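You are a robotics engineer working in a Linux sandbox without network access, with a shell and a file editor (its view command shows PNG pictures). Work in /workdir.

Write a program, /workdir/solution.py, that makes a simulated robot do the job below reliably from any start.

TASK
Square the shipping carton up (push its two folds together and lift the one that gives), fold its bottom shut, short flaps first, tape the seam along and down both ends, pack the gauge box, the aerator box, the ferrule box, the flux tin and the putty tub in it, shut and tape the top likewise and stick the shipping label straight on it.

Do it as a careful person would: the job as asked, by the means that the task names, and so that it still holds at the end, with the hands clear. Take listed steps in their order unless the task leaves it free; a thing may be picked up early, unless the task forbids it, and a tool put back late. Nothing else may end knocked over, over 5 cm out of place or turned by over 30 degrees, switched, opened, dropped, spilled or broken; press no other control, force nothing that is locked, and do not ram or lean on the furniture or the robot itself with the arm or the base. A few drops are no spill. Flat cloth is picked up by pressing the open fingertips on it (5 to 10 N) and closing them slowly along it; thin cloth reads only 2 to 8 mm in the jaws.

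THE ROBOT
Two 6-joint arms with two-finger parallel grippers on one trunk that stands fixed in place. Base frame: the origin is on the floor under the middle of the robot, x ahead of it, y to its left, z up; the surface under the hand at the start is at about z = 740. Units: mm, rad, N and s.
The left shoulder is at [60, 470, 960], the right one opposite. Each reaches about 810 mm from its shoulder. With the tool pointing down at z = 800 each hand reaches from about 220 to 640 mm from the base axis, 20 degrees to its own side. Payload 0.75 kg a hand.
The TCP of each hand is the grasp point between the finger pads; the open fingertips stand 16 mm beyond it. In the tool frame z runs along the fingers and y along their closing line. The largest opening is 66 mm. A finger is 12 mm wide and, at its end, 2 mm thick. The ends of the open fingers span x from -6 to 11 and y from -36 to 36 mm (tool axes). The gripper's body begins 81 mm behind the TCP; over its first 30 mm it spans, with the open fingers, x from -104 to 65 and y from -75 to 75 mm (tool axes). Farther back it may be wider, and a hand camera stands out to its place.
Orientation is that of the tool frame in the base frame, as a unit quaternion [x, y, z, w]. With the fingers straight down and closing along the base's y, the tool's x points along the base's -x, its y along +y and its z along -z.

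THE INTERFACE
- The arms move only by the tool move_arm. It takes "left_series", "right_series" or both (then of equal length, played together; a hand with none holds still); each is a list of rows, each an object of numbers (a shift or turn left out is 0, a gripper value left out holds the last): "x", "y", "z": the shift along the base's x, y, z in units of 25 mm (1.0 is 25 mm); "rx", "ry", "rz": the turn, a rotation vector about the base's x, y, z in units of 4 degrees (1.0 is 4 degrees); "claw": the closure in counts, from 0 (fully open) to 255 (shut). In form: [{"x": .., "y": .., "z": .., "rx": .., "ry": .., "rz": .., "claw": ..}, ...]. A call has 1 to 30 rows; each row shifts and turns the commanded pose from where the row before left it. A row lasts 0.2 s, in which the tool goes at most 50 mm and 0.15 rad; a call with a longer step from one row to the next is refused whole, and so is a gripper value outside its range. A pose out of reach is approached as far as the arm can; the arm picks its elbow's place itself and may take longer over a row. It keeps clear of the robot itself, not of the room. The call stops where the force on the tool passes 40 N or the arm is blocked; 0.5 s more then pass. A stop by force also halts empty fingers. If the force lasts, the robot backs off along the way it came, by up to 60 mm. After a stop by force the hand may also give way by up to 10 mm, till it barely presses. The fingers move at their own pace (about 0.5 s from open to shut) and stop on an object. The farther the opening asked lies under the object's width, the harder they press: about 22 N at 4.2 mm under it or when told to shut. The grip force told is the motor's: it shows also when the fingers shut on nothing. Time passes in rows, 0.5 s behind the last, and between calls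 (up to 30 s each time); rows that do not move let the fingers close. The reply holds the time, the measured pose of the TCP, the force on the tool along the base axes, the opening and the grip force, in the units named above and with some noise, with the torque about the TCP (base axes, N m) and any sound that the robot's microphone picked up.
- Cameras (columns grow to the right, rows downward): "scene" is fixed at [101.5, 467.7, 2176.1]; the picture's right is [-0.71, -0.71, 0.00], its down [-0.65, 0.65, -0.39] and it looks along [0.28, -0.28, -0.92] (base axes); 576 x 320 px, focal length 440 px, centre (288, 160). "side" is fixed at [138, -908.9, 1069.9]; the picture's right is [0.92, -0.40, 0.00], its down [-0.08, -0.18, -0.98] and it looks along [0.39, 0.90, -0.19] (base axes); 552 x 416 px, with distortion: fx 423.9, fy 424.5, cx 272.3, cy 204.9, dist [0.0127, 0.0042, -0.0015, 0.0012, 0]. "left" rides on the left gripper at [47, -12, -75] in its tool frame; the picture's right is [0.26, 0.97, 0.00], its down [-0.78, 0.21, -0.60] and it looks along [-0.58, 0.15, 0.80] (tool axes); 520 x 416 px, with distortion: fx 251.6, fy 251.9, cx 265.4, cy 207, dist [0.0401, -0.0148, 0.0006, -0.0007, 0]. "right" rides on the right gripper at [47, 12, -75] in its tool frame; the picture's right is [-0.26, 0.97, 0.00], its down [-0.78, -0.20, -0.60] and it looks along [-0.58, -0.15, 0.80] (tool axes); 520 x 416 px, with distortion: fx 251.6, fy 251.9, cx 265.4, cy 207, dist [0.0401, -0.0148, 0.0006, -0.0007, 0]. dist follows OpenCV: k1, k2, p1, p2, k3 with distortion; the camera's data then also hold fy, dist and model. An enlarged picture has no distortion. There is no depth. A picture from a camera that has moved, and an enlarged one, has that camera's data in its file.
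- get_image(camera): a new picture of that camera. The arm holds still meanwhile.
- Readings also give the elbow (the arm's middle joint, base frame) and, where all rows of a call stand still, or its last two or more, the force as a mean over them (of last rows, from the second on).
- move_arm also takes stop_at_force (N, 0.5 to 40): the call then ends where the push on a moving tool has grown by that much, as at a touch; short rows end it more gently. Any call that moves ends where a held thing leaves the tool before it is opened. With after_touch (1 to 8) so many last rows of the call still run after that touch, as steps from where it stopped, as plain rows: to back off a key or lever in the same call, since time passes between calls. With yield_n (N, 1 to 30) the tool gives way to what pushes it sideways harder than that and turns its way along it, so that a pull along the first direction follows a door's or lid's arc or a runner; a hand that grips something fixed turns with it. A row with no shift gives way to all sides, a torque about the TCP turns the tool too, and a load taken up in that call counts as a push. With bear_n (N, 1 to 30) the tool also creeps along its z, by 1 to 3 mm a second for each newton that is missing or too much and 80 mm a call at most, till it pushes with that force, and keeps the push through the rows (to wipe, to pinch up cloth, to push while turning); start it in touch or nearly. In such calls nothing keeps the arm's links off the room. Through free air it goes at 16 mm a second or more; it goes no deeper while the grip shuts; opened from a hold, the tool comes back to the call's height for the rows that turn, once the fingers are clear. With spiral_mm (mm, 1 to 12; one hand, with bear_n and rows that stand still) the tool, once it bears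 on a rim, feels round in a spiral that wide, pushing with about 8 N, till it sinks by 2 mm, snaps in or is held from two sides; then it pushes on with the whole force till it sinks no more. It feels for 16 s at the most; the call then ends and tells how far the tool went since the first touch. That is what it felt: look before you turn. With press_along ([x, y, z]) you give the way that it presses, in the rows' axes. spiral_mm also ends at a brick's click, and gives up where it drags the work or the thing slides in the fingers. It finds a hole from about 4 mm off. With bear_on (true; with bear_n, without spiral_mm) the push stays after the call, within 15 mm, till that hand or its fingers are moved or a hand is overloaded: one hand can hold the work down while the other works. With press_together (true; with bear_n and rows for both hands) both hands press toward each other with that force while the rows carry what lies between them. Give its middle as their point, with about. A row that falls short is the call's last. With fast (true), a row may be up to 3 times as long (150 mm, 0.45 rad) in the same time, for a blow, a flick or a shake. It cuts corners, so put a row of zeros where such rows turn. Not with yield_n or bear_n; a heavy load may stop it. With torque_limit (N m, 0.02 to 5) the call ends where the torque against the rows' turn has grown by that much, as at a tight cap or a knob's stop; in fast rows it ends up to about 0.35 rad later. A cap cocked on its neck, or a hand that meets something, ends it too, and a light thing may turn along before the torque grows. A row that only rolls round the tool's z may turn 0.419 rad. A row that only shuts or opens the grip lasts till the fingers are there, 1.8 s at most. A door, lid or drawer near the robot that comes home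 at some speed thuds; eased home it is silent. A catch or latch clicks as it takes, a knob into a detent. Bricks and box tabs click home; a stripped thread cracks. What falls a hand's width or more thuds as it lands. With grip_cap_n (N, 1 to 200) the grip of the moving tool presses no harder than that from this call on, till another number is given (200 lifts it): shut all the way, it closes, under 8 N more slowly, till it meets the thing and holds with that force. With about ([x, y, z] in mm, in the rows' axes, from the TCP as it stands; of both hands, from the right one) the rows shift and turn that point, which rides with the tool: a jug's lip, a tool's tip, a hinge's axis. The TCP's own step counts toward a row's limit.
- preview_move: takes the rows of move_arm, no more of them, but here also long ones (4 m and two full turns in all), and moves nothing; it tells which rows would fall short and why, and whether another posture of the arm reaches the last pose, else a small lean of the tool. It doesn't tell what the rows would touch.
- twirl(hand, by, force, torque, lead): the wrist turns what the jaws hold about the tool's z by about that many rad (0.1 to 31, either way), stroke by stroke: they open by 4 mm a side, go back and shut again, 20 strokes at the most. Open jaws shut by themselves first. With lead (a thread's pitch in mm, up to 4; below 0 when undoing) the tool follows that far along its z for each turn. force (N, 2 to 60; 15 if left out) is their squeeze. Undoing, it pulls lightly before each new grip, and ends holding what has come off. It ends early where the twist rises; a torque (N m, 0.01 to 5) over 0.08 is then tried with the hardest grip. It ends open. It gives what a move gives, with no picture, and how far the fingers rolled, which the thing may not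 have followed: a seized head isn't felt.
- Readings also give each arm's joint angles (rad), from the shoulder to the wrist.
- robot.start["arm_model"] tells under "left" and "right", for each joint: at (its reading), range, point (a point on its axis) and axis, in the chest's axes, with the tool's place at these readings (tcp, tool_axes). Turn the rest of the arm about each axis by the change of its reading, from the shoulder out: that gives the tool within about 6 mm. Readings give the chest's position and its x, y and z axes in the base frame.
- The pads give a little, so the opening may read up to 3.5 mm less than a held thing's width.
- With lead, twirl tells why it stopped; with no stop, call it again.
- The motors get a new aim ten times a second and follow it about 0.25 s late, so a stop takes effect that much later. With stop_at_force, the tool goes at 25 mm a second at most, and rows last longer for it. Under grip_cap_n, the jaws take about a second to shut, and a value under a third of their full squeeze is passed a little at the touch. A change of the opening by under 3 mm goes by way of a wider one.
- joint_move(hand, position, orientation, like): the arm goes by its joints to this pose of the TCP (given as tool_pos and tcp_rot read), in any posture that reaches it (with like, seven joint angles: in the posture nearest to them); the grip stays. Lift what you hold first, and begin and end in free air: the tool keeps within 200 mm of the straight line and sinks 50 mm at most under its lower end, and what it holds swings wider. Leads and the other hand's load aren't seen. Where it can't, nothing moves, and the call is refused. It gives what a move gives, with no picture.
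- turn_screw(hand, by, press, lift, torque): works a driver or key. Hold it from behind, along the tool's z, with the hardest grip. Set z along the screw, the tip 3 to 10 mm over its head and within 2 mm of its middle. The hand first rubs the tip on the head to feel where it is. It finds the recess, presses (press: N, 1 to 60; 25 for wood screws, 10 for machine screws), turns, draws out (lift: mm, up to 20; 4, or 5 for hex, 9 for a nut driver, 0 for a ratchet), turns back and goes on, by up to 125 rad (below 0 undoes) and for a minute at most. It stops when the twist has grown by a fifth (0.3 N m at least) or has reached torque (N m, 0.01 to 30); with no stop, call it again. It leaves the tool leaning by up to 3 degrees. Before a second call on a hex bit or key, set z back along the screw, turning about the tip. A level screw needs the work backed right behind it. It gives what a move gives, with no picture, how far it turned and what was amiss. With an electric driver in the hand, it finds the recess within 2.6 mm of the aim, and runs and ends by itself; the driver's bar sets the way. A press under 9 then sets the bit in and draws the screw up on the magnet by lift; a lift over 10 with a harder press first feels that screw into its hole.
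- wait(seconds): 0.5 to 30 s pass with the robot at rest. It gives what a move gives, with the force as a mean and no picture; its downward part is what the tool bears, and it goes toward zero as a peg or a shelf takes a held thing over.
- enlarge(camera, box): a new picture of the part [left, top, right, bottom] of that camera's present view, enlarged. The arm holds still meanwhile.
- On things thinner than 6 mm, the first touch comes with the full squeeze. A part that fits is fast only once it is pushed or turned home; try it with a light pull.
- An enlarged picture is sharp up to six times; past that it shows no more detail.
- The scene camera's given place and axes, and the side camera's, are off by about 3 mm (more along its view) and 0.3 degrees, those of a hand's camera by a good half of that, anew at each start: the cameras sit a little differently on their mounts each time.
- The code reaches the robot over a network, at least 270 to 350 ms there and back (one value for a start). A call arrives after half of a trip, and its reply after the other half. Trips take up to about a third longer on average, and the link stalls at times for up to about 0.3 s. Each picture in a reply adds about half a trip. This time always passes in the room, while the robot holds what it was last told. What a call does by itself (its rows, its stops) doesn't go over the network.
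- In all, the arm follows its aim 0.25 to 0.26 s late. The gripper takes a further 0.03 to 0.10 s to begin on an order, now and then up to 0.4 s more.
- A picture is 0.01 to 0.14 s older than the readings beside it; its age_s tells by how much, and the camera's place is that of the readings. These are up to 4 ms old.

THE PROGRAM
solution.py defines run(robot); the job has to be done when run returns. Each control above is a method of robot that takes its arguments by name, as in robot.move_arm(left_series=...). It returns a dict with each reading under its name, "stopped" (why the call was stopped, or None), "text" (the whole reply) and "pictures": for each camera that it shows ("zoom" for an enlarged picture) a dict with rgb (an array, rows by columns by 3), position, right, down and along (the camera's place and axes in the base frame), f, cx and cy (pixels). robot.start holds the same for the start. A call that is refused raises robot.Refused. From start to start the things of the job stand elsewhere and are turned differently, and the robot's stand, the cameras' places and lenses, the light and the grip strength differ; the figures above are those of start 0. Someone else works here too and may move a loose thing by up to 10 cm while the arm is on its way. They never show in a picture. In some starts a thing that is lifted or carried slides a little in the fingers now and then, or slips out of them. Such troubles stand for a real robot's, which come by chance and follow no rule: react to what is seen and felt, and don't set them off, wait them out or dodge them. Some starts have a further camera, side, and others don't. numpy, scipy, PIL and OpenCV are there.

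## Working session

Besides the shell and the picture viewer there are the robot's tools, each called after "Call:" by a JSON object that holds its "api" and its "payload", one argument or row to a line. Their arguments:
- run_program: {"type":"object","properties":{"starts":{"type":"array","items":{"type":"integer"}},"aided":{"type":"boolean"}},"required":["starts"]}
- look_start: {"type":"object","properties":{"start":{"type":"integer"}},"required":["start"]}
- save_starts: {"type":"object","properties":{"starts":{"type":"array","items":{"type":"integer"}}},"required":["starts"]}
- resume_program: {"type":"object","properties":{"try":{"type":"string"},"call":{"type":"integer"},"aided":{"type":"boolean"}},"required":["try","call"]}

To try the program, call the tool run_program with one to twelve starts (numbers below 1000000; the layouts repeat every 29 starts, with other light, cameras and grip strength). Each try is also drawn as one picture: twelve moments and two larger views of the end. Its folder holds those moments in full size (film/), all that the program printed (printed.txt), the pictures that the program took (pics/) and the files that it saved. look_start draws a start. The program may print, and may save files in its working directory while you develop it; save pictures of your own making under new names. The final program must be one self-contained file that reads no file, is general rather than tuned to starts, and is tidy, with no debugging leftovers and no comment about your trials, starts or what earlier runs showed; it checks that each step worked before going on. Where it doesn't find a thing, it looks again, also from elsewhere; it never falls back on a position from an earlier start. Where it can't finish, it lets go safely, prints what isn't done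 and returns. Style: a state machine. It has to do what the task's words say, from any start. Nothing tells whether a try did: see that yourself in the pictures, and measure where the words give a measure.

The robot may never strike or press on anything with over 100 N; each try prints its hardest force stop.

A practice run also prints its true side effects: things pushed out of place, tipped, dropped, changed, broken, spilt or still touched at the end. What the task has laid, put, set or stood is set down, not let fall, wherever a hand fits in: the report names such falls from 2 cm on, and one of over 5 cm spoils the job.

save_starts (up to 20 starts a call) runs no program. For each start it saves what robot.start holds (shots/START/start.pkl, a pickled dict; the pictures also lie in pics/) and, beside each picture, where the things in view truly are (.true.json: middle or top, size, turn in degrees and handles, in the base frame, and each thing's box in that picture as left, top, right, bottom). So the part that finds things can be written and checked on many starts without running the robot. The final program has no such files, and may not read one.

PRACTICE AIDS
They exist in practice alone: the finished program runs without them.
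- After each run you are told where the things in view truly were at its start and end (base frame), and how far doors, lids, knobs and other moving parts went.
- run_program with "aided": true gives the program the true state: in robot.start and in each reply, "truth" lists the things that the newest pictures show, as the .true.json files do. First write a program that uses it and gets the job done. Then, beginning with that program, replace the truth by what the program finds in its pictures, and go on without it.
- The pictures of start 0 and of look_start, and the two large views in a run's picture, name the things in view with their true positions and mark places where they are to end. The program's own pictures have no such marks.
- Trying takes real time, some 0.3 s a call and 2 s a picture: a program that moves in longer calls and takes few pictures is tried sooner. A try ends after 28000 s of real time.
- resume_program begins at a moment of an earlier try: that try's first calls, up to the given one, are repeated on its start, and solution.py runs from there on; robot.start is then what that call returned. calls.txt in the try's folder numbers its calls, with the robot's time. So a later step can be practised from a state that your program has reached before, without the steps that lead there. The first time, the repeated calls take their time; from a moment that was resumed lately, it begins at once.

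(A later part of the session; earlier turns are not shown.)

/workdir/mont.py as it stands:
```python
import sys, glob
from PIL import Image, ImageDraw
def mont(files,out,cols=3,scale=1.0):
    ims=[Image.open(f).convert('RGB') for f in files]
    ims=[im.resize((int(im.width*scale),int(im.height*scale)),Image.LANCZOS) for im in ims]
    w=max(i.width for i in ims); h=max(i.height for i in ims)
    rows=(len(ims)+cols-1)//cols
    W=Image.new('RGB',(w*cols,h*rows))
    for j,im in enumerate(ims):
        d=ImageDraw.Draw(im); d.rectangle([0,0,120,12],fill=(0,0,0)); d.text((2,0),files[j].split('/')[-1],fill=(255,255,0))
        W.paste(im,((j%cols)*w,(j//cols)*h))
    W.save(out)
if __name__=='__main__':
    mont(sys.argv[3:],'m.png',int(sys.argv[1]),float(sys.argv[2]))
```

```bash
cd /workdir; ls; ls runs/019_start15 runs/019_start15/pics; cat exp/e11.py
```

```text
__pycache__
cal.pkl
dry.py
exp
last.sh
m.png
m0.png
m1.png
m2.png
mk.sh
mont.py
pics
runs
shots
solution.py
src
start0
t1.py
t2.py
t3.py
t4.py
t5.py
t6.py
t7.py
t8.py
t_look.py
tl.py
runs/019_start15:
calls.txt
film
film.png
log.pkl
marks.pkl
pics
printed.txt
solution.py
texts.txt

runs/019_start15/pics:
081_zoom.json
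081_zoom.png
082_scene.json
082_scene.png
095_side.json
095_side.png
096_zoom.json
096_zoom.png
099_zoom.json
099_zoom.png
101_zoom.json
101_zoom.png
def ang(b, name): return b.truth[f'shipping carton {name} flap']['now']
def close(b, end='bottom'):
    C, u, v = box(b); O = vec(C[0], C[1], C[2] + 50.5); look = lambda: (b.zp('side', O, 200), b.carton())
    def tool(h, e):
        i = SIGN[h] * u; return aim(i * cos(e) - Z * sin(e), x=-(i * sin(e) + Z * cos(e)))
    def short(h, a, r=62, back=0, side=0, g=30):
        i = SIGN[h] * u; R = tool(h, np.interp(a, [0, 60, 110], [35, 45, 60]))
        return pt(O - 3.5 * Z - 116.5 * i + side * v + r * (Z * cos(a) + i * sin(a)) + 4 * (Z * sin(a) - i * cos(a)) - back * R[:, 2], R, (4, 0, 16)) + (g,)
    def finger(h, s, i, j, z, psi, g, e=42, inner=True, F=0):
        """s: side of the long flap; (i, j, z): the inner or outer fingertip from the corner"""
        R = rot(u, s * psi) @ tool(h, e); y = np.sign(R[:, 1] @ v) * s * (-1 if inner else 1) * g / 2
        return pt(O + SIGN[h] * (i - 116.5) * u + s * (83 - j) * v + z * Z, R, (11, y, 16), -F * Z) + (g,)
    L = lambda *a, **k: finger('left', -1, *a, **k); Rr = lambda *a, **k: finger('right', 1, *a, **k)
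    first = [Rr(38, 28, -7, 35, 66), Rr(38, 28, -7, 42, 30)]
    rest = [Rr(38, 38, 38, 42, 30, inner=False), Rr(38, 45, 32, 25, 66, inner=False), Rr(38, 50, 12, 5, 66, inner=False), Rr(38, 50, 3.5, 0, 66, inner=False, F=5)]
    second = [L(50, j, z, 0, 66, e=45, inner=False, F=F) for j, z, F in ((-25, 58, 0), (20, 58, 0), (42, 44, 0), (52, 22, 0), (50, 3.5, 8))]
    b.enter('left', [up(short('left', -15, back=50), 70), short('left', 0), short('left', 110)] + second); b.enter('right', [up(short('right', -15, back=50), 70), short('right', 0), short('right', 110)] + first + rest)
    b.path({h: [short(h, -15, back=50), short(h, -15, back=15)] for h in SIDES}); b.settle()
    b.path({h: [short(h, a) for a in (0, 25, 50, 75, 100, 115, 115, 100, 75)] for h in SIDES}, step=15)
    b.path({'left': [L(30, 28, 25, 0, 40, e=35, inner=False)], 'right': [Rr(-25, 80, 45, 0, 66), Rr(-25, 28, 30, 12, 66)]}); b.settle()
    b.path({'left': [L(25, 28, -9, 0, 40, e=35, inner=False, F=12)], 'right': [Rr(38, 28, 25, 12, 66), Rr(38, 28, -7, 12, 66)]}, step=6, still=1); b.show('down'); look()
    for w in first: b.path({'right': [w]}, step=4, turn=4, still=1); look()
    b.show('caught')
    if ang(b, 'back ' + end) < 25 and not DRY: return False
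    b.path({'right': rest[:2]}, step=6, turn=4, still=1); look()
    b.path({'right': rest[2:] + [Rr(38, 50, 3.5, 0, 16, inner=False, F=8)]}, step=6, turn=4, still=1); b.show('flat', ['right']); look()
    b.path({'left': [L(20, 28, 25, 0, 40, e=35, inner=False), L(-30, 28, 50, 0, 66, e=45, inner=False), L(-30, -25, 58, 0, 66, e=45, inner=False), second[0]]}, step=20)
    b.path({'left': second[1:]}, step=7, still=1); b.show('second', ['left']); look()
    if ang(b, 'front ' + end) < 80 and not DRY: return False
    b.path({'right': [Rr(20, 50, 60, 0, 16, inner=False), Rr(-100, 50, 100, 0, 66, inner=False)]}); look(); b.mark('hold'); return True
def run(robot):
    global RESUME
    RESUME = ('018_start15', 'placed') if not DRY else None; b = Bot(robot)
    try:
        if close(b): take_gun(b, 52); tape(b, -25)
    finally: b.save()
DRY = False
```

```bash
cd /workdir; cat src/base.py src/kin.py src/cam.py src/dev.py
```

```text
import math
import numpy as np
import cv2
from scipy.spatial.transform import Rotation as Ro
from scipy.optimize import least_squares

TABLE = 740.0
SIDES = ('left', 'right')
X, Y, Z = np.eye(3)


def vec(*a):
    return np.array(a, float)


def unit(v):
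    v = np.asarray(v, float)
    return v / np.linalg.norm(v)


def rot(axis, deg):
    return Ro.from_rotvec(unit(axis) * math.radians(deg)).as_matrix()


def rotvec(R):
    return Ro.from_matrix(R).as_rotvec()


def aim(z, y=None, x=None):
    """Tool orientation with the fingers along z and the closing line near y (or the tool's x near x)."""
    z = unit(z)
    if y is None:
        y = np.cross(z, x)
    x = unit(np.cross(y, z))
    return np.column_stack([x, np.cross(z, x), z])

DOWN = aim(-Z, Y)


# ---------------------------------------------------------------- arm model

SIGN = {'left': 1.0, 'right': -1.0}
UPPER, UPPER_BEND, FORE, HAND = 305.9, 0.1974, 300.0, 199.7
Q_MIN = vec(-3.054, -1.815, 0.035, -3.054, -1.833, -3.054)
Q_MAX = vec(3.054, 1.222, 3.107, 3.054, 2.199, 3.054)


def shoulder(h):
    return vec(60, 470 * SIGN[h], 960)


def _ry(a):
    c, s = math.cos(a), math.sin(a)
    return np.array([[c, 0, s], [0, 1, 0], [-s, 0, c]])


def _rz(a):
    c, s = math.cos(a), math.sin(a)
    return np.array([[c, -s, 0], [s, c, 0], [0, 0, 1]])


def forward(h, q):
    """TCP, tool orientation, joint axes and a point on each axis."""
    m = -SIGN[h]
    A = _rz(m * q[0])
    s = shoulder(h)
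    elbow = s + A @ _ry(q[1] + UPPER_BEND)[:, 2] * UPPER
    B = A @ _ry(q[1] + q[2])
    wrist = elbow + B[:, 2] * FORE
    C = B @ _rz(m * q[3])
    R = C @ _ry(q[4]) @ _rz(m * q[5])
    axes = np.array([m * Z, A[:, 1], A[:, 1], m * B[:, 2], C[:, 1], m * R[:, 2]])
    return wrist + R[:, 2] * HAND, R, axes, np.array([s, s, elbow, wrist, wrist, wrist])


def postures(h, p, R):
    """The joint angles within range that put the tool at (p, R)."""
    m = -SIGN[h]
    w = p - R[:, 2] * HAND - shoulder(h)
    d = np.linalg.norm(w)
    if not 120 < d < UPPER + FORE - 1:
        return []
    yaw = math.atan2(w[1], w[0])
    lean = math.atan2(math.hypot(w[0], w[1]), w[2])
    up = lean - math.acos((d * d + UPPER ** 2 - FORE ** 2) / (2 * d * UPPER))
    fore = lean + math.acos((d * d + FORE ** 2 - UPPER ** 2) / (2 * d * FORE))
    W = (_rz(yaw) @ _ry(fore)).T @ R
    found = []
    for k in (1, -1):
        q = vec(m * yaw, up - UPPER_BEND, fore - up + UPPER_BEND,
                m * math.atan2(k * W[1, 2], k * W[0, 2]), k * math.acos(np.clip(W[2, 2], -1, 1)),
                m * math.atan2(k * W[2, 1], -k * W[2, 0]))
        if np.all(q > Q_MIN) and np.all(q < Q_MAX):
            found.append(q)
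    return found


def between(a, b, t, point=np.zeros(3)):
    """The pose at t from pose a to pose b; the given point of the tool goes in a straight line."""
    R = Ro.from_rotvec(rotvec(b[1] @ a[1].T) * t).as_matrix() @ a[1]
    return (a[0] + a[1] @ point) * (1 - t) + (b[0] + b[1] @ point) * t - R @ point, R


def angle(A, B):
    return math.degrees(np.linalg.norm(rotvec(A @ B.T)))


def ease(h, poses, q):
    """How far (rad) the arm keeps from its limits and from a straight wrist along the poses, starting near q."""
    least = 1.0
    for a, b in zip(poses[:1] + poses, poses):
        n = 1 + int(max(np.linalg.norm(b[0] - a[0]) / 40, angle(a[1], b[1]) / 8))
        for i in range(1, n + 1):
            found = postures(h, *between(a, b, i / n))
            k = min(found, key=lambda k: np.abs(k - q).sum()) if found else None
            if k is None or np.abs(k - q).max() > 0.9:
                return -1.0
            q = k
            least = min(least, (q - Q_MIN).min(), (Q_MAX - q).min(), abs(q[4]) - 0.1, q[2] - 0.3)
    return least


class Camera:
    """A picture with its pinhole model; R's columns are the picture's right, down and along."""

    def __init__(self, pic):
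        self.rgb = np.ascontiguousarray(pic['rgb'])
        self.p = np.array(pic['position'], float)
        u, _, vt = np.linalg.svd(np.column_stack([pic['right'], pic['down'], pic['along']]))
        self.R = u @ vt
        self.f = vec(pic['f'], pic.get('fy', pic['f']))
        self.c = vec(pic['cx'], pic['cy'])
        self.dist = np.array(pic.get('dist', np.zeros(5)), float)
        self.h, self.w = self.rgb.shape[:2]

    def _bend(self, q):
        k1, k2, p1, p2, k3 = self.dist
        x, y = q[..., 0], q[..., 1]
        r2 = np.minimum(x * x + y * y, 2.5)
        g = 1 + r2 * (k1 + r2 * (k2 + r2 * k3))
        return np.stack([x * g + 2 * p1 * x * y + p2 * (r2 + 2 * x * x),
                         y * g + p1 * (r2 + 2 * y * y) + 2 * p2 * x * y], -1)

    def pixel(self, P):
        q = (np.asarray(P, float) - self.p) @ self.R
        depth = np.maximum(q[..., 2:], 1e-3)
        return self._bend(q[..., :2] / depth) * self.f + self.c - 0.5

    def ray(self, px):
        d = (np.asarray(px, float) + 0.5 - self.c) / self.f
        q = d.copy()
        for _ in range(5):
            q = q + d - self._bend(q)
        return np.concatenate([q, np.ones_like(q[..., :1])], -1) @ self.R.T

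    def on_level(self, px, z):
        d = self.ray(px)
        return self.p + d * ((z - self.p[2]) / d[..., 2:])

    def sample(self, P):
        """The picture's colours at a grid of points; black where it does not show them."""
        px = self.pixel(P).astype(np.float32)
        return cv2.remap(self.rgb, px[..., 0], px[..., 1], cv2.INTER_LINEAR)

import json, pickle
np.set_printoptions(suppress=True, linewidth=200, precision=2)
CAL = {
 (465, 8): {'left': [1.3, .2, -.3, -4.7, 1.6, -.4, -2.4, -.5, -1.1, 3.8, -7.2, -2], 'right': [-.4, .1, -.3, 2, 1.3, -.4, 1.9, 1.7, -1, 6.1, -3.3, 1.1]},
 (475, 35): {'left': [.4, .2, -.2, -.3, -.2, -1.2, .5, 1.6, 1.6, 1.6, .8, .6], 'right': [0, -.2, -.5, 1.1, -.1, 1.9, 1.7, -.1, -.4, -1.3, -1.5, -2.3]},
 (488, -7): {'left': [-.2, -.4, .4, 1.4, -.2, 4.4, 0, -1.3, -.7, 3.8, 2, .8], 'right': [1.3, -.2, -.6, -2.2, -1.4, 2.9, 1.3, -.6, -.1, -4.1, -.1, -4.2]}}
LAG = np.radians([.25, .55, .5, .27, .2, .3]); STIFF = vec(70, 220, 220, 35, 65, 12) * 1000
RESUME = None
class Bot:
    def __init__(s, robot, key=None):
        s.robot = robot; s.cams = dict(robot.start.get('pictures') or {}); s.n = 0; s.truth = {}; s.r = {}; s.log = []
        s.marks = {}; s.mem = {}
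        if RESUME:
            s.__dict__.update(pickle.load(open('/workdir/runs/%s/marks.pkl' % RESUME[0], 'rb'))[RESUME[1]]); s.cams = {}; return
        s.read(robot.start); s.cmd = {h: s.raw(h) for h in SIDES}
        s.key = key or tuple(int(v) for v in s.truth['shipping carton']['centre'][:2])
        s.cal = {h: np.array(CAL[s.key][h], float) for h in SIDES}
        s.goal = {h: s.pose(h) for h in SIDES}; s.bias = {h: np.zeros(3) for h in SIDES}; s.play = {h: np.zeros(6) for h in SIDES}; s.push = {h: np.zeros(3) for h in SIDES}; s.qd = {h: s.q(h) for h in SIDES}; s.point = {h: vec(0, 0, 16) for h in SIDES}
    warned = None
    def warn(s, *a):
        if s.warned != s.n: print(*a)
        s.warned = s.n
    def read(s, r):
        if 'left_tool_pos' in r or 'right_tool_pos' in r:
            s.r.update({k: v for k, v in r.items() if k != 'pictures'})
        for t in r.get('truth') or []: s.truth[t['name']] = t
        return r
    def call(s, name, **k):
        s.n += 1; r = getattr(s.robot, name)(**k)
        open('texts.txt', 'a').write(f"== {s.n} {name}\n{r['text']}\n{ {k: v for k, v in r.items() if k not in ('text', 'pictures', 'truth') and k[:4] not in ('left', 'righ', 'ches')} }\n")
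        return s.read(r)
    def q(s, h): return np.array(s.r[h + '_joint angles'])[[0, 1, 3, 4, 5, 6]]
    def raw(s, h):
        return np.array(s.r[h + '_tool_pos'], float), Ro.from_quat(s.r[h + '_tcp_rot']).as_matrix()
    def fix(s, h, q):
        c = s.cal[h]; p0, R0 = forward(h, q)[:2]; p1, R1 = forward(h, q + np.radians(c[:6]))[:2]
        return p1 + R1 @ c[6:9] + c[9:12] - p0, R1 @ R0.T
    def pose(s, h):
        p, R = s.raw(h); d, D = s.fix(h, s.q(h)); return p + d, D @ R
    def reading(s, h, p, R, q):
        c = s.cal[h]; qs = postures(h, p - R @ c[6:9] - c[9:12], R)
        if qs:
            k = min(qs, key=lambda k: np.abs(k - q).sum()) - np.radians(c[:6])
            if np.abs(k - q).max() > 0.7: s.warn('JUMP', h, p, q, k)
            q = k
        else: s.warn('UNREACH', h, p, q)
        d, D = s.fix(h, q)
        return p - d, D.T @ R, q
    def path(s, paths, step=35, turn=7, claw=None, still=0, **opt):
        """waypoints (p, R), (p, R, push) or (p, R, push, gap)"""
        gaps = {h: {} for h in paths}; g0 = {h: s.r[h + '_gripper_width'] for h in paths}
        m = max(len(v) for v in paths.values()); dense = {h: [] for h in paths}
        cur = {h: s.goal[h] + (s.push[h],) for h in paths}
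        for i in range(m):
            nxt = {}
            for h, v in paths.items():
                w = v[min(i, len(v) - 1)]; nxt[h] = (np.array(w[0], float), w[1], np.array(w[2], float) if len(w) > 2 else np.zeros(3))
            n = max(max(math.ceil((np.linalg.norm(nxt[h][0] - cur[h][0]) + 1.5 * np.linalg.norm(nxt[h][2] - cur[h][2])) / step), math.ceil(np.degrees(np.linalg.norm(rotvec(nxt[h][1] @ cur[h][1].T))) / turn), 1) for h in paths)
            for h in paths:
                w = paths[h][min(i, len(paths[h]) - 1)]
                if len(w) > 3 and abs(w[3] - g0[h]) > 3:
                    k0 = max(1, min(n, int(abs(w[3] - g0[h]) / 5)))
                    for k in range(1, k0 + 1): gaps[h][len(dense[h]) + math.ceil(k * n / k0) - 1] = g0[h] + (w[3] - g0[h]) * k / k0
                    g0[h] = w[3]
                a, b = cur[h], nxt[h]; w = rotvec(b[1] @ a[1].T); pt = s.point[h]
                for k in range(1, n + 1):
                    t = k / n; R = Ro.from_rotvec(w * t).as_matrix() @ a[1]
                    dense[h].append(((a[0] + a[1] @ pt) * (1 - t) + (b[0] + b[1] @ pt) * t - R @ pt, R, a[2] * (1 - t) + b[2] * t))
            cur = nxt
        series = {}; end = {}; qq = {}
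        for h in paths:
            q = s.qd[h]; a = s.cmd[h]; series[h] = []; qq[h] = [q]
            for p, R, F in dense[h]:
                at = p + R @ s.point[h]
                p, R, q2 = s.reading(h, p + s.bias[h], R, q); s.play[h] = np.clip(s.play[h] + (q2 - q) / math.radians(.4), -1, 1); q = q2; qq[h].append(q)
                p0, R0, A, O = forward(h, q); p1, R1 = forward(h, q + LAG * s.play[h] + np.cross(A, at - O) @ F / STIFF)[:2]
                p = p + p1 - p0; R = R1 @ R0.T @ R
                dp = (p - a[0]) / 25; dr = np.degrees(rotvec(R @ a[1].T)) / 4
                dp = dp * min(1, 1.98 / (np.linalg.norm(dp) + 1e-9)); dr = dr * min(1, 2.13 / (np.linalg.norm(dr) + 1e-9))
                series[h].append(dict(x=dp[0], y=dp[1], z=dp[2], rx=dr[0], ry=dr[1], rz=dr[2])); a = (a[0] + dp * 25, Ro.from_rotvec(np.radians(dr * 4)).as_matrix() @ a[1])
            end[h] = a; s.qd[h] = q
            series[h] += [dict() for _ in range(still)]
            for k, g in gaps[h].items(): series[h][k]['claw'] = round(255 * (1 - g / 66))
            if claw is not None and h in claw: series[h][0]['claw'] = claw[h]
        N = len(next(iter(series.values())))
        for i in range(0, N, 30):
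            r = s.call('move_arm', **{h + '_series': [{k: float(x) for k, x in w.items()} for w in v[i:i + 30]] for h, v in series.items()}, **opt)
            if r['stopped'] or 'out of reach' in r['text']:
                print('STOP', (r['stopped'] or r['text'][r['text'].find('out of reach') - 11:])[:120])
                for h in paths: s.sync(h)
                return r
        s.cmd.update(end)
        for h in paths: s.goal[h] = cur[h][:2]; s.push[h] = cur[h][2]
        for h in paths: s.log.append((h, s.cmd[h], s.raw(h), s.q(h), qq[h], s.r[h + '_contact_force'], s.r[h + '_torque']))
        return r
    def sync(s, h):
        s.cmd[h] = s.raw(h); s.goal[h] = s.pose(h); s.bias[h] = np.zeros(3); s.push[h] = np.zeros(3); s.play[h] = np.zeros(6); s.qd[h] = s.q(h); s.log.append((h, None))
    def go(s, h, p=None, R=None, F=(0, 0, 0), **k):
        return s.path({h: [(s.goal[h][0] if p is None else p, s.goal[h][1] if R is None else R, F)]}, **k)
    def by(s, h, d, **k):
        return s.go(h, s.goal[h][0] + np.array(d, float), **k)
    def settle(s, hands=SIDES, n=2, tol=1.5):
        for _ in range(n):
            e = {h: s.goal[h][0] - s.pose(h)[0] for h in hands}
            if max(np.linalg.norm(v) for v in e.values()) < tol: break
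            for h in hands: s.bias[h] = s.bias[h] + e[h]
            s.path({h: [s.goal[h]] for h in hands}, still=1)
    def jump(s, h, p, R, k=0, near=None):
        qs = postures(h, p, R); q = qs[k] if near is None else min(qs, key=lambda k: np.abs(k - near).sum())
        pr, Rr, q = s.reading(h, p, R, q)
        r = s.call('joint_move', hand=h, position=pr.tolist(), orientation=Ro.from_matrix(Rr).as_quat().tolist(), like=np.insert(q, 2, 0).tolist())
        s.cmd[h] = (pr, Rr); s.goal[h] = (p, R); s.bias[h] = np.zeros(3); s.push[h] = np.zeros(3); s.play[h] = np.zeros(6); s.qd[h] = s.q(h); s.log.append((h, None))
        if r['stopped']: print('STOP', r['stopped']); s.sync(h)
    def enter(s, h, *options):
        """options: lists of poses; goes to the first pose of the easiest one"""
        best = max(((min(ease(h, [w[:2] for w in o], q), .3) - .02 * np.abs(q - s.q(h)).sum(), i, q) for i, o in enumerate(options) for q in postures(h, *o[0][:2])), key=lambda k: k[0])
        _, i, q = best; p, R = options[i][0][:2]; print('enter', h, i, q, round(best[0], 2))
        now = s.goal[h]; end = np.abs(s.trace(h, now, (p, R)) - q).max() < .2
        if end and ease(h, [now, (p, R)], s.q(h)) > .1: s.go(h, p, R)
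        else: s.jump(h, p, R, near=q)
        return i
    def trace(s, h, a, b):
        q = s.q(h)
        for t in np.linspace(0, 1, 20):
            f = postures(h, *between(a, b, t))
            if f: q = min(f, key=lambda k: np.abs(k - q).sum())
        return q
    def claw(s, h, c, **k):
        return s.call('move_arm', **{h + '_series': [dict(claw=c), {}, {}]}, **k)
    def show(s, tag, hands=SIDES):
        for h in hands:
            p, R = s.pose(h)
            print(f"[{s.n}] {tag} {h[0]} p{p.round(0)} e{(p - s.goal[h][0]).round(0)} r{np.degrees(rotvec(R @ s.goal[h][1].T)).round(0)} F{np.round(s.r[h + '_contact_force'])} T{np.round(s.r[h + '_torque'], 1)} w{s.r[h + '_gripper_width']}")
        extra = [l[:150] for l in s.r['text'].split('\n') if 'joints allow' not in l and not any(l.startswith(k) for k in ('left_', 'right_', 't:', 'chest', 'stop'))]
        if extra: print('    ', extra)
    def pic(s, cam):
        p = s.call('get_image', camera=cam)['pictures'][cam]; s.cams[cam] = p; return p
    def zoom(s, cam, box):
        return s.call('enlarge', camera=cam, box=[float(b) for b in box])['pictures']['zoom']
    def zp(s, cam, P, w):
        if cam not in s.cams: s.pic(cam)
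        k = Camera(s.cams[cam]); c = k.pixel(P); hh = w * k.h / k.w
        x = min(max(c[0] - w / 2, 0), k.w - w); y = min(max(c[1] - hh / 2, 0), k.h - hh)
        return s.zoom(cam, (x, y, x + w, y + hh))
    def carton(s):
        ab = lambda k: ''.join(w[0] for w in k.split()[2:4])
        print('   ', ' '.join(f"{ab(k)}={t['now']:.0f}" for k, t in sorted(s.truth.items()) if 'now' in t and abs(t['now']) > .9 and ab(k) not in ('bw', 'rw')), [s.truth.get('shipping carton', {}).get(k) for k in ('centre', 'yaw', 'tilt')])
    def save(s): pickle.dump(s.log, open('log.pkl', 'wb')); pickle.dump(s.marks, open('marks.pkl', 'wb'))
    def mark(s, name):
        s.marks[name] = pickle.loads(pickle.dumps({k: v for k, v in s.__dict__.items() if k not in ('robot', 'cams', 'marks', 'log')})); print('MARK', name, s.n)
def frame(b):
    t = b.truth['shipping carton']; yaw = math.radians(t['yaw']); u = vec(math.cos(yaw), math.sin(yaw), 0)
    return vec(*t['centre'][:2], TABLE), u, np.cross(Z, u)
def tip(p, R, F=(0, 0, 0), d=16): return (p - R[:, 2] * d, R, np.array(F, float))
sin = lambda a: math.sin(math.radians(a)); cos = lambda a: math.cos(math.radians(a))

def frame(b):
    t = b.truth['shipping carton']; yaw = math.radians(t['yaw']); u = vec(math.cos(yaw), math.sin(yaw), 0)
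    return vec(*t['centre'][:2], TABLE), u, np.cross(Z, u)
def tip(p, R, F=(0, 0, 0), d=16): return (p - R[:, 2] * d, R, np.array(F, float))
def pt(p, R, q, F=(0, 0, 0)): return (p - R @ np.array(q, float), R, np.array(F, float))
sin = lambda a: math.sin(math.radians(a)); cos = lambda a: math.cos(math.radians(a))
up = lambda w, d: (w[0] + d * Z, w[1])

def box(b):
    b.pic('scene'); L, R = (np.array(b.truth[f'shipping carton {k} wall']['centre']) for k in ('left', 'right'))
    u = unit((R - L) * vec(1, 1, 0)); b.carton(); return (L + R) / 2, u, np.cross(Z, u)
```

```bash
cd /workdir; python3 mont.py 2 1 runs/019_start15/pics/081_zoom.png runs/019_start15/pics/096_zoom.png runs/019_start15/pics/099_zoom.png runs/019_start15/pics/101_zoom.png; cat runs/019_start15/printed.txt; cat exp/sq2.py exp/gun.py exp/e9.py
```

```text
    lb=-6 lw=90 rb=-5 [[317.0, -185.0, 876.0], -58.0, 90]
enter left 0 [ 1.14 -0.04  1.79 -0.27  0.45  0.32] 0.03
enter right 0 [ 0.07  0.62  0.83  0.95  2.05 -1.76] 0.08
[72] down l p[306. -68. 916.] e[ -2.   7. -20.] r[4. 2. 1.] F[-0. -1.  5.] T[-0.1  0.4 -0.1] w39.6
[72] down r p[ 504. -163.  955.] e[-1.  1. 10.] r[-0.  1. -0.] F[ 3. -1.  7.] T[-0.2  0.2  0.1] w65.6
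    lb=115 lw=88 rb=56 [[295.0, -164.0, 876.0], -53.0, 90]
    lb=115 lw=88 rb=63 [[295.0, -164.0, 876.0], -53.0, 90]
    bb=4 lb=115 lw=92 rb=52 [[282.0, -171.0, 876.0], -59.0, 90]
[78] caught l p[303. -69. 916.] e[ -5.   6. -20.] r[3. 2. 1.] F[-1.  1.  7.] T[-0.1  0.3  0. ] w39.7
[78] caught r p[ 482. -183.  954.] e[ 2. -3. 11.] r[-0.  1. -1.] F[11.  2.  0.] T[-0.1  0.1  0. ] w30.6
def theta(b): b.pic('scene'); b.carton(); return b.truth['shipping carton left wall']['now']
def spread(b, forces, top, hold, S=50):
    o, u, v = frame(b)
    RL = aim(-Z * sin(50) + u * cos(50), x=v)
    stop = lambda shift, F=(0, 0, 0), up=0: pt(o + (shift - 121) * u + (4 + up) * Z, RL, (5, 0, 16), F)
    def fold(th, r=170): return o + (120 + S) * u + 4 * Z + r * (u * cos(th) + Z * sin(th))
    RR = lambda el: aim(-Z * sin(el) - u * cos(el), x=u)
    push = lambda th, el, F=(0, 0, 0), out=0, r=170: pt(fold(th, r) + out * u + 4 * min(1, th / 40) * (u * sin(th) - Z * cos(th)), RR(el), (-4, 0, 10), F)
    b.enter('left', [up(stop(-10), 150), stop(0), stop(S)]); b.enter('right', [up(push(2, 60, out=15), 150), push(2, 60), push(2, 82), push(70, 45), push(100, 40)])
    b.path({'left': [stop(-10, up=20)], 'right': [up(push(2, 60, out=15), 20)]}, claw={'left': 255}); b.settle()
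    b.path({'left': [stop(-10, -2 * Z)], 'right': [up(push(2, 60, out=15), 1)]}, step=8, still=1)
    b.go('left', *stop(S, -2 * Z + 3 * u), step=10); b.go('left', *stop(S, -18 * Z + 10 * u), step=10, still=1)
    diag = lambda th, f: -f * unit((240 + 170 * cos(th)) * u + 170 * sin(th) * Z)
    for F in forces:
        b.path({'right': [push(2, 60, out=10), push(2, 60, -4 * u)]}, step=6, still=1)
        b.path({'right': [push(th, el, -f * F * u) for f, th, el in ((.7, 3, 62), (1, 4, 66), (1, 6, 72), (1, 8, 76), (.9, 12, 76))]}, step=5, turn=2, still=1); b.show(f'pushed{F}', ['right'])
        if theta(b) > 6: break
        b.go('right', *push(12, 76, out=15))
    A = [t for t in (18, 28, 38, 50, 62, 72, 80, 90, 100, 110) if t <= top]
    arc = lambda t: push(t, np.interp(t, [12, 38], [76, 45]), diag(t, np.interp(t, [18, 38, 70, 100], [6, 2, 3, 5])), r=np.interp(t, [30, 60], [170, 158]))
    b.path({'right': [arc(t) for t in A]}, step=10, still=1); b.show('arc', ['right']); b.zp('side', o + 45 * u + 70 * Z, 330); b.carton()
    if hold: b.call('wait', seconds=hold)
    b.path({'right': [push(t, 45, r=150) for t in np.linspace(top, 25, 6)[1:]] + [push(22, 45, r=190)], 'left': [stop(S, -4 * Z)]}, step=12)
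    b.path({'right': [up(push(22, 45, r=190), 120)], 'left': [stop(S - 15, up=20), stop(S - 40, up=150)]}); theta(b)
def flap(h, A, M, th, be, s=110, r=62, back=0, tool=None, tau=None):
    u, v, k = M.T; d = u * cos(th) + k * sin(th); n = (k * cos(th) - u * sin(th)) * SIGN[h]; tb = be if tool is None else tool
    fl = -1 if h == 'right' and tau is None else 1; tau = (17 if h == 'right' else 0) if tau is None else tau
    R = aim((v * cos(tb) - n * sin(tb)) * cos(tau) - d * sin(tau), x=-d * fl)
    return (A + (h == 'right') * 233 * u + s * d + 1.75 * n - 47.5 * v + r * (n * sin(be) - v * cos(be)) - back * R[:, 2], R)
def stand(b, C1, a1, over=138):
    th = b.truth['shipping carton left wall']['now']; o, u, v = frame(b); A = o - 116.5 * u + 3.5 * Z; M = np.column_stack([u, v, Z])
    look = lambda P, w=330: (b.zp('side', P, w), b.carton())
    da = math.degrees(math.atan2(np.cross(u, vec(cos(a1), sin(a1), 0))[2], u @ vec(cos(a1), sin(a1), 0)))
    def turned(h, k, th=None, lift=0, back=0):
        th = np.interp(k, [.3, .6, 1], [t1, max(t1, 70), 90]) if th is None else th
        N = rot(Z, da * k - max(0, th - 90) * .9) @ rot(u, -90 * k) @ M; c = (o + 81.5 * u * cos(t1)) * (1 - k) + C1 * k; c[2] = TABLE + lift + 136 * sin(90 * k) + 85 * cos(90 * k) * sin(th)
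        return flap(h, c - 116.5 * N[:, 0] - 81.5 * (N[:, 0] * cos(th) + N[:, 2] * sin(th)), N, th, 15 + 5 * k if h == 'left' else 15 - 5 * k, back=back)
    tilt = np.interp(th, [20, 60], [35, 15]); t1 = max(th, 62)
    first = lambda back: flap('left', A, M, th, 0, r=78, back=back, tool=tilt)
    rest = lambda h: [turned(h, k, lift=15) for k in (0, .3, .6, 1)] + [turned(h, 1, over, 15)]
    b.enter('left', [up(first(50), 100), first(50), first(0), flap('left', A, M, t1, 15)] + rest('left'))
    b.go('left', *first(45), claw={'left': 70}); b.settle(['left']); b.go('left', *first(0), step=8, still=1); b.show('in', ['left']); look(o - 100 * v + 50 * Z, 200)
    b.go('left', *flap('left', A, M, th, tilt * .6, tool=tilt, r=68), step=8); b.claw('left', 255); b.show('shut', ['left'])
    b.path({'left': [flap('left', A, M, t, np.interp(t, [th, t1 + .1], [tilt, 15]), r=66) for t in np.linspace(th, t1, 5)]}, step=12, still=1); b.show('raised', ['left']); look(o + 50 * Z)
    second = lambda back: flap('right', A, M, t1, 0, r=62, back=back, tool=15)
    b.enter('right', [up(second(70), 80), second(70), second(0)] + rest('right'))
    b.go('right', *second(60), claw={'right': 0}); b.settle(['right']); b.go('right', *second(0), step=10); b.go('right', *flap('right', A, M, t1, 15), claw={'right': 255}, step=5, still=2); b.show('both'); look(o + 50 * Z)
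    both = lambda *a, **k: {h: [turned(h, *a, **k)] for h in SIDES}
    b.path({h: [turned(h, k, lift=15) for k in (0, .15, .3, .5)] for h in SIDES}, step=15, turn=5); b.show('half'); look(C1 + 140 * Z)
    b.path({h: [turned(h, k, lift=15) for k in (.7, .85, 1)] for h in SIDES}, step=15, turn=5); b.show('hang'); look(C1 + 140 * Z)
    b.path({h: [turned(h, 1, t, 15) for t in np.linspace(90, over, 5)] for h in SIDES}, step=15, turn=5, still=2); b.show('over'); theta(b)
    b.path({h: [turned(h, 1, t, 15) for t in np.linspace(over, 90, 5)] for h in SIDES}, step=15, turn=5)
    b.path(both(1, lift=-2), step=5, still=1); b.path(both(1, lift=-2), claw={h: 100 for h in SIDES}, still=2); b.path(both(1, back=50), step=15); look(C1 + 140 * Z); b.mark('upright')

def place(b, C1, a1):
    C, u, v = box(b); th = b.truth['shipping carton left wall']['now']; da = math.degrees(math.atan2(np.cross(u, vec(cos(a1), sin(a1), 0))[2], u @ vec(cos(a1), sin(a1), 0)))
    def at(h, k, be, lift=0, back=0):
        uu = rot(Z, da * k) @ u; N = np.column_stack([uu, -Z, np.cross(Z, uu)]); t = th + (90 - th) * k; c = C + k * (C1 - C) * vec(1, 1, 0) + lift * Z
        return flap(h, c - 116.5 * uu - 81.5 * (uu * cos(t) + N[:, 2] * sin(t)), N, t, be, s=81.5, back=back, tau=-10)
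    b.path({h: [(vec(330, SIGN[h] * 280, 1080), b.goal[h][1])] for h in SIDES})
    for h in SIDES: b.enter(h, [(vec(330, SIGN[h] * 280, 1080), at(h, 0, 15)[1]), at(h, 0, 15, back=75), at(h, 0, 15), at(h, 1, 20)]); b.go(h, *at(h, 0, 15, back=75))
    b.path({h: [at(h, 0, 12, back=45)] for h in SIDES}, claw={h: 0 for h in SIDES}); b.settle(); b.path({h: [at(h, 0, 12)] for h in SIDES}, step=10); b.path({h: [at(h, 0, 12)] for h in SIDES}, claw={h: 255 for h in SIDES}, still=3); b.show('regrip')
    b.path({h: [at(h, 0, 15, 12), at(h, 1, 20, 12), at(h, 1, 20, -2)] for h in SIDES}, step=12, turn=4, still=1); b.path({h: [at(h, 1, 20, -2)] for h in SIDES}, claw={h: 50 for h in SIDES}, still=2)
    b.path({h: [at(h, 1, 20, back=50)] for h in SIDES}, step=15); b.zp('side', C1 + 140 * Z, 300); b.carton(); b.mark('placed')
def take_gun(b, gam=52):
    h = 'right'; g = vec(cos(10), sin(10), 0); R = aim(-Z * sin(gam) + g * cos(gam), x=-g); b.enter(h, [(vec(400, -500, 960), R), (vec(400, -500, 770), R)]); b.pic(h)
    H = np.array(b.truth['red tape gun']['handles'][0]); P = H + 40 * g - 4 * Z
    b.go(h, P - R[:, 2] * 30 + 50 * Z, R, claw={h: 0}); b.settle([h]); b.go(h, P, step=10); b.settle([h]); b.claw(h, 255); b.show('shut', [h])
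    b.by(h, (0, 0, 200), step=15, still=3); b.pic(h); t = b.truth['red tape gun']
    p1, R1 = b.pose(h); G = rot(Z, t['yaw']) @ rot(Y, t['tilt']); b.point[h] = R1.T @ (np.array(t['centre']) + G @ vec(141.5, -50.5, 0) - p1); b.mem['Gt'] = R1.T @ G; print(b.point[h]); b.mark('gun')
def gunpose(b, c, t, phi, F=(0, 0, 0)):
    w = np.cross(Z, t); gu = rot(w, -phi) @ -Z; R = np.column_stack([gu, np.cross(w, gu), w]) @ b.mem['Gt'].T
    return (c - R @ b.point['right'], R, np.array(F, float))
def tape(b, p0=-22):
    h = 'right'; C, u, v = box(b); O = vec(C[0], C[1], C[2] + 54.2); t = -u
    P = lambda s, z, phi, F=(0, 0, 0): gunpose(b, O + s * t + z * Z, t, phi, F)
    def look(s, w=170):
        b.show('', [h]); b.zp('side', O + s * t, w); b.carton(); print('   ', {k: (v if 'gun' not in k else (v['centre'], v['yaw'], v['tilt'])) for k, v in b.truth.items() if 'tape' in k})
    b.enter(h, [P(-200, -20, p0), P(-150, -50, p0), P(-134, 12, p0), P(-30, 12, -30), P(132, 5, -45), P(135, -55, -45), P(150, -55, -10)])
    b.go(h, *P(-160, -50, p0)); b.settle([h]); look(-130)
    b.go(h, *P(-134, -50, p0, 3 * t), step=4, still=3); look(-130)
    b.go(h, *P(-134, -5, p0, 3 * t), step=4, still=1); look(-130)
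    b.path({h: [P(-131, 8, p0, 2 * t - 2 * Z), P(-122, 12, p0, -4 * Z), P(-60, 12, p0, -4 * Z)]}, step=4, still=1); look(-100)
    b.go(h, *P(-30, 12, p0, -4 * Z), step=4, still=1); b.mark('half')
    b.path({'left': [up(b.goal['left'], 20), (b.goal['left'][0] + 150 * t + 30 * Z, b.goal['left'][1])]}); look(-40)
    b.go(h, *P(110, 12, -35, -4 * Z), step=5, still=1); look(40, 230)
    b.path({h: [P(125, 10, -45, -2 * Z), P(133, -5, -45), P(133, -55, -45)]}, step=4, still=1); look(60, 230)
    b.go(h, *P(148, -58, -10), step=4, turn=3, still=1); look(60, 230)
    b.go(h, *P(190, 0, -10), step=6, still=1); look(60, 230); b.zp('scene', O, 200)
def short2(b, test=False, top=132):
    C, u, v = box(b); H = C[2] + 47; look = lambda: (b.pic('scene'), b.carton())
    def at(h, a, r=66, back=0):
        sg = SIGN[h]; i = sg * u; el = np.interp(a, [0, 60, 100, 135], [35, 45, 58, 72]); R = aim(i * cos(el) - Z * sin(el), x=-(i * sin(el) + Z * cos(el)))
        return pt(vec(C[0], C[1], H) - 118 * i + r * (Z * cos(a) + i * sin(a)) + 4 * (Z * sin(a) - i * cos(a)) - back * R[:, 2], R, (4, 0, 16))
    for h in SIDES: b.enter(h, [up(at(h, -15, back=50), 70), at(h, 0), at(h, 90), at(h, top)])
    b.path({h: [at(h, -15, back=50), at(h, -15, back=15)] for h in SIDES}, claw={h: 200 for h in SIDES}); b.settle()
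    sweep = lambda A: b.path({h: [at(h, t) for t in A] for h in SIDES}, step=20, still=1)
    sweep([0, 25, 50, 75])
    for n in (1, 1, 2, 4):
        sweep([100, 115, top]); look()
        for i in range(n): b.call('wait', seconds=30)
        sweep([115, 100, 75, 55]); print('held', n); look()
        if min(b.truth[f'shipping carton {h} bottom flap']['now'] for h in SIDES) > 88.5: break
    b.path({h: [at(h, 50, back=100)] for h in SIDES}); look(); b.mark('short')
def longs(b, top=90):
    C, u, v = box(b); H = C[2] + 50.7; look = lambda: (b.zp('side', C + 50 * Z, 220), b.carton()); O = vec(C[0], C[1], H)
    def at(h, a, r=60, out=0, back=0):
        sg = SIGN[h]; i = -sg * v; R = aim(sg * u * cos(45) - Z * sin(45), x=-(sg * u * sin(45) + Z * cos(45)))
        return pt(O - 83 * i + r * (Z * cos(a) + i * sin(a)) + (5 + out + 12 * max(0, cos(a)) ** 2) * (Z * sin(a) - i * cos(a)) - back * R[:, 2] - sg * 20 * u, R, (5, 0, 16))
    for h in SIDES: b.enter(h, [up(at(h, 0, out=15), 60), at(h, 0), at(h, 90)])
    b.path({h: [at(h, 0, out=10)] for h in SIDES}, claw={h: 255 for h in SIDES}); b.settle()
    for A in ((0, 15, 30, 45), (60, 75, top)):
        b.path({h: [at(h, t) for t in A] for h in SIDES}, step=8, still=1); b.show(f'long{A[-1]}'); look()
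    for n in (1, 3):
        b.path({h: [at(h, 60), at(h, 75), at(h, top)] for h in SIDES} if n > 1 else {h: [at(h, top)] for h in SIDES}, step=10)
        for i in range(n): b.call('wait', seconds=30)
        b.path({h: [at(h, 70), at(h, 45)] for h in SIDES}, step=12); print('held', n); b.pic('scene'); b.carton()
    b.path({h: [at(h, 35), up(at(h, 35), 60)] for h in SIDES}, step=12); look(); b.mark('long')
def hold(b):
    C, u, v = box(b); H = C[2] + 54.2; O = vec(C[0], C[1], H); R = aim(u * cos(45) - Z * sin(45), x=-(u * sin(45) + Z * cos(45)))
    b.by('right', 60 * Z - 60 * Y)
    at = lambda z, F=0: pt(O - 65 * u + z * Z, R, (11, 0, 16), -F * Z)
    b.go('left', *at(90), claw={'left': 0}); b.settle(['left']); b.go('left', *at(0, 6), step=8, still=1); b.show('hold', ['left']); b.zp('side', C + 50 * Z, 220); b.carton(); b.mark('hold')
def take_gun(b, gam=52):
    h = 'right'; g = vec(cos(10), sin(10), 0); R = aim(-Z * sin(gam) + g * cos(gam), x=-g); b.enter(h, [(vec(400, -500, 960), R), (vec(400, -500, 770), R)]); b.pic(h)
    H = np.array(b.truth['red tape gun']['handles'][0]); P = H + 40 * g - 4 * Z
    b.go(h, P - R[:, 2] * 30 + 50 * Z, R, claw={h: 0}); b.settle([h]); b.go(h, P, step=10); b.settle([h]); b.claw(h, 255); b.show('shut', [h])
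    b.by(h, (0, 0, 200), step=15, still=3); b.pic(h); t = b.truth['red tape gun']
    p1, R1 = b.pose(h); G = rot(Z, t['yaw']) @ rot(Y, t['tilt']); b.point[h] = R1.T @ (np.array(t['centre']) + G @ vec(141.5, -50.5, 0) - p1); b.mem['Gt'] = R1.T @ G; print(b.point[h]); b.mark('gun')
def gunpose(b, c, t, phi, F=(0, 0, 0)):
    w = np.cross(Z, t); gu = rot(w, -phi) @ -Z; R = np.column_stack([gu, np.cross(w, gu), w]) @ b.mem['Gt'].T
    return (c - R @ b.point['right'], R, np.array(F, float))
def tape(b, p0=-22):
    h = 'right'; C, u, v = box(b); O = vec(C[0], C[1], C[2] + 54.2); t = -u
    P = lambda s, z, phi, F=(0, 0, 0): gunpose(b, O + s * t + z * Z, t, phi, F)
    def look(s, w=170):
        b.show('', [h]); b.zp('side', O + s * t, w); b.carton(); print('   ', {k: (v if 'gun' not in k else (v['centre'], v['yaw'], v['tilt'])) for k, v in b.truth.items() if 'tape' in k})
    b.enter(h, [P(-200, -20, p0), P(-150, -50, p0), P(-134, 12, p0), P(-30, 12, -30), P(132, 5, -45), P(135, -55, -45), P(150, -55, -10)])
    b.go(h, *P(-160, -50, p0)); b.settle([h]); look(-130)
    b.go(h, *P(-134, -50, p0, 3 * t), step=4, still=3); look(-130)
    b.go(h, *P(-134, -5, p0, 3 * t), step=4, still=1); look(-130)
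    b.path({h: [P(-131, 8, p0, 2 * t - 2 * Z), P(-122, 12, p0, -4 * Z), P(-60, 12, p0, -4 * Z)]}, step=4, still=1); look(-100)
    b.go(h, *P(-30, 12, p0, -4 * Z), step=4, still=1); b.mark('half')
    b.path({'left': [up(b.goal['left'], 20), (b.goal['left'][0] + 150 * t + 30 * Z, b.goal['left'][1])]}); look(-40)
    b.go(h, *P(110, 12, -35, -4 * Z), step=5, still=1); look(40, 230)
    b.path({h: [P(125, 10, -45, -2 * Z), P(133, -5, -45), P(133, -55, -45)]}, step=4, still=1); look(60, 230)
    b.go(h, *P(148, -58, -10), step=4, turn=3, still=1); look(60, 230)
    b.go(h, *P(190, 0, -10), step=6, still=1); look(60, 230); b.zp('scene', O, 200)
```

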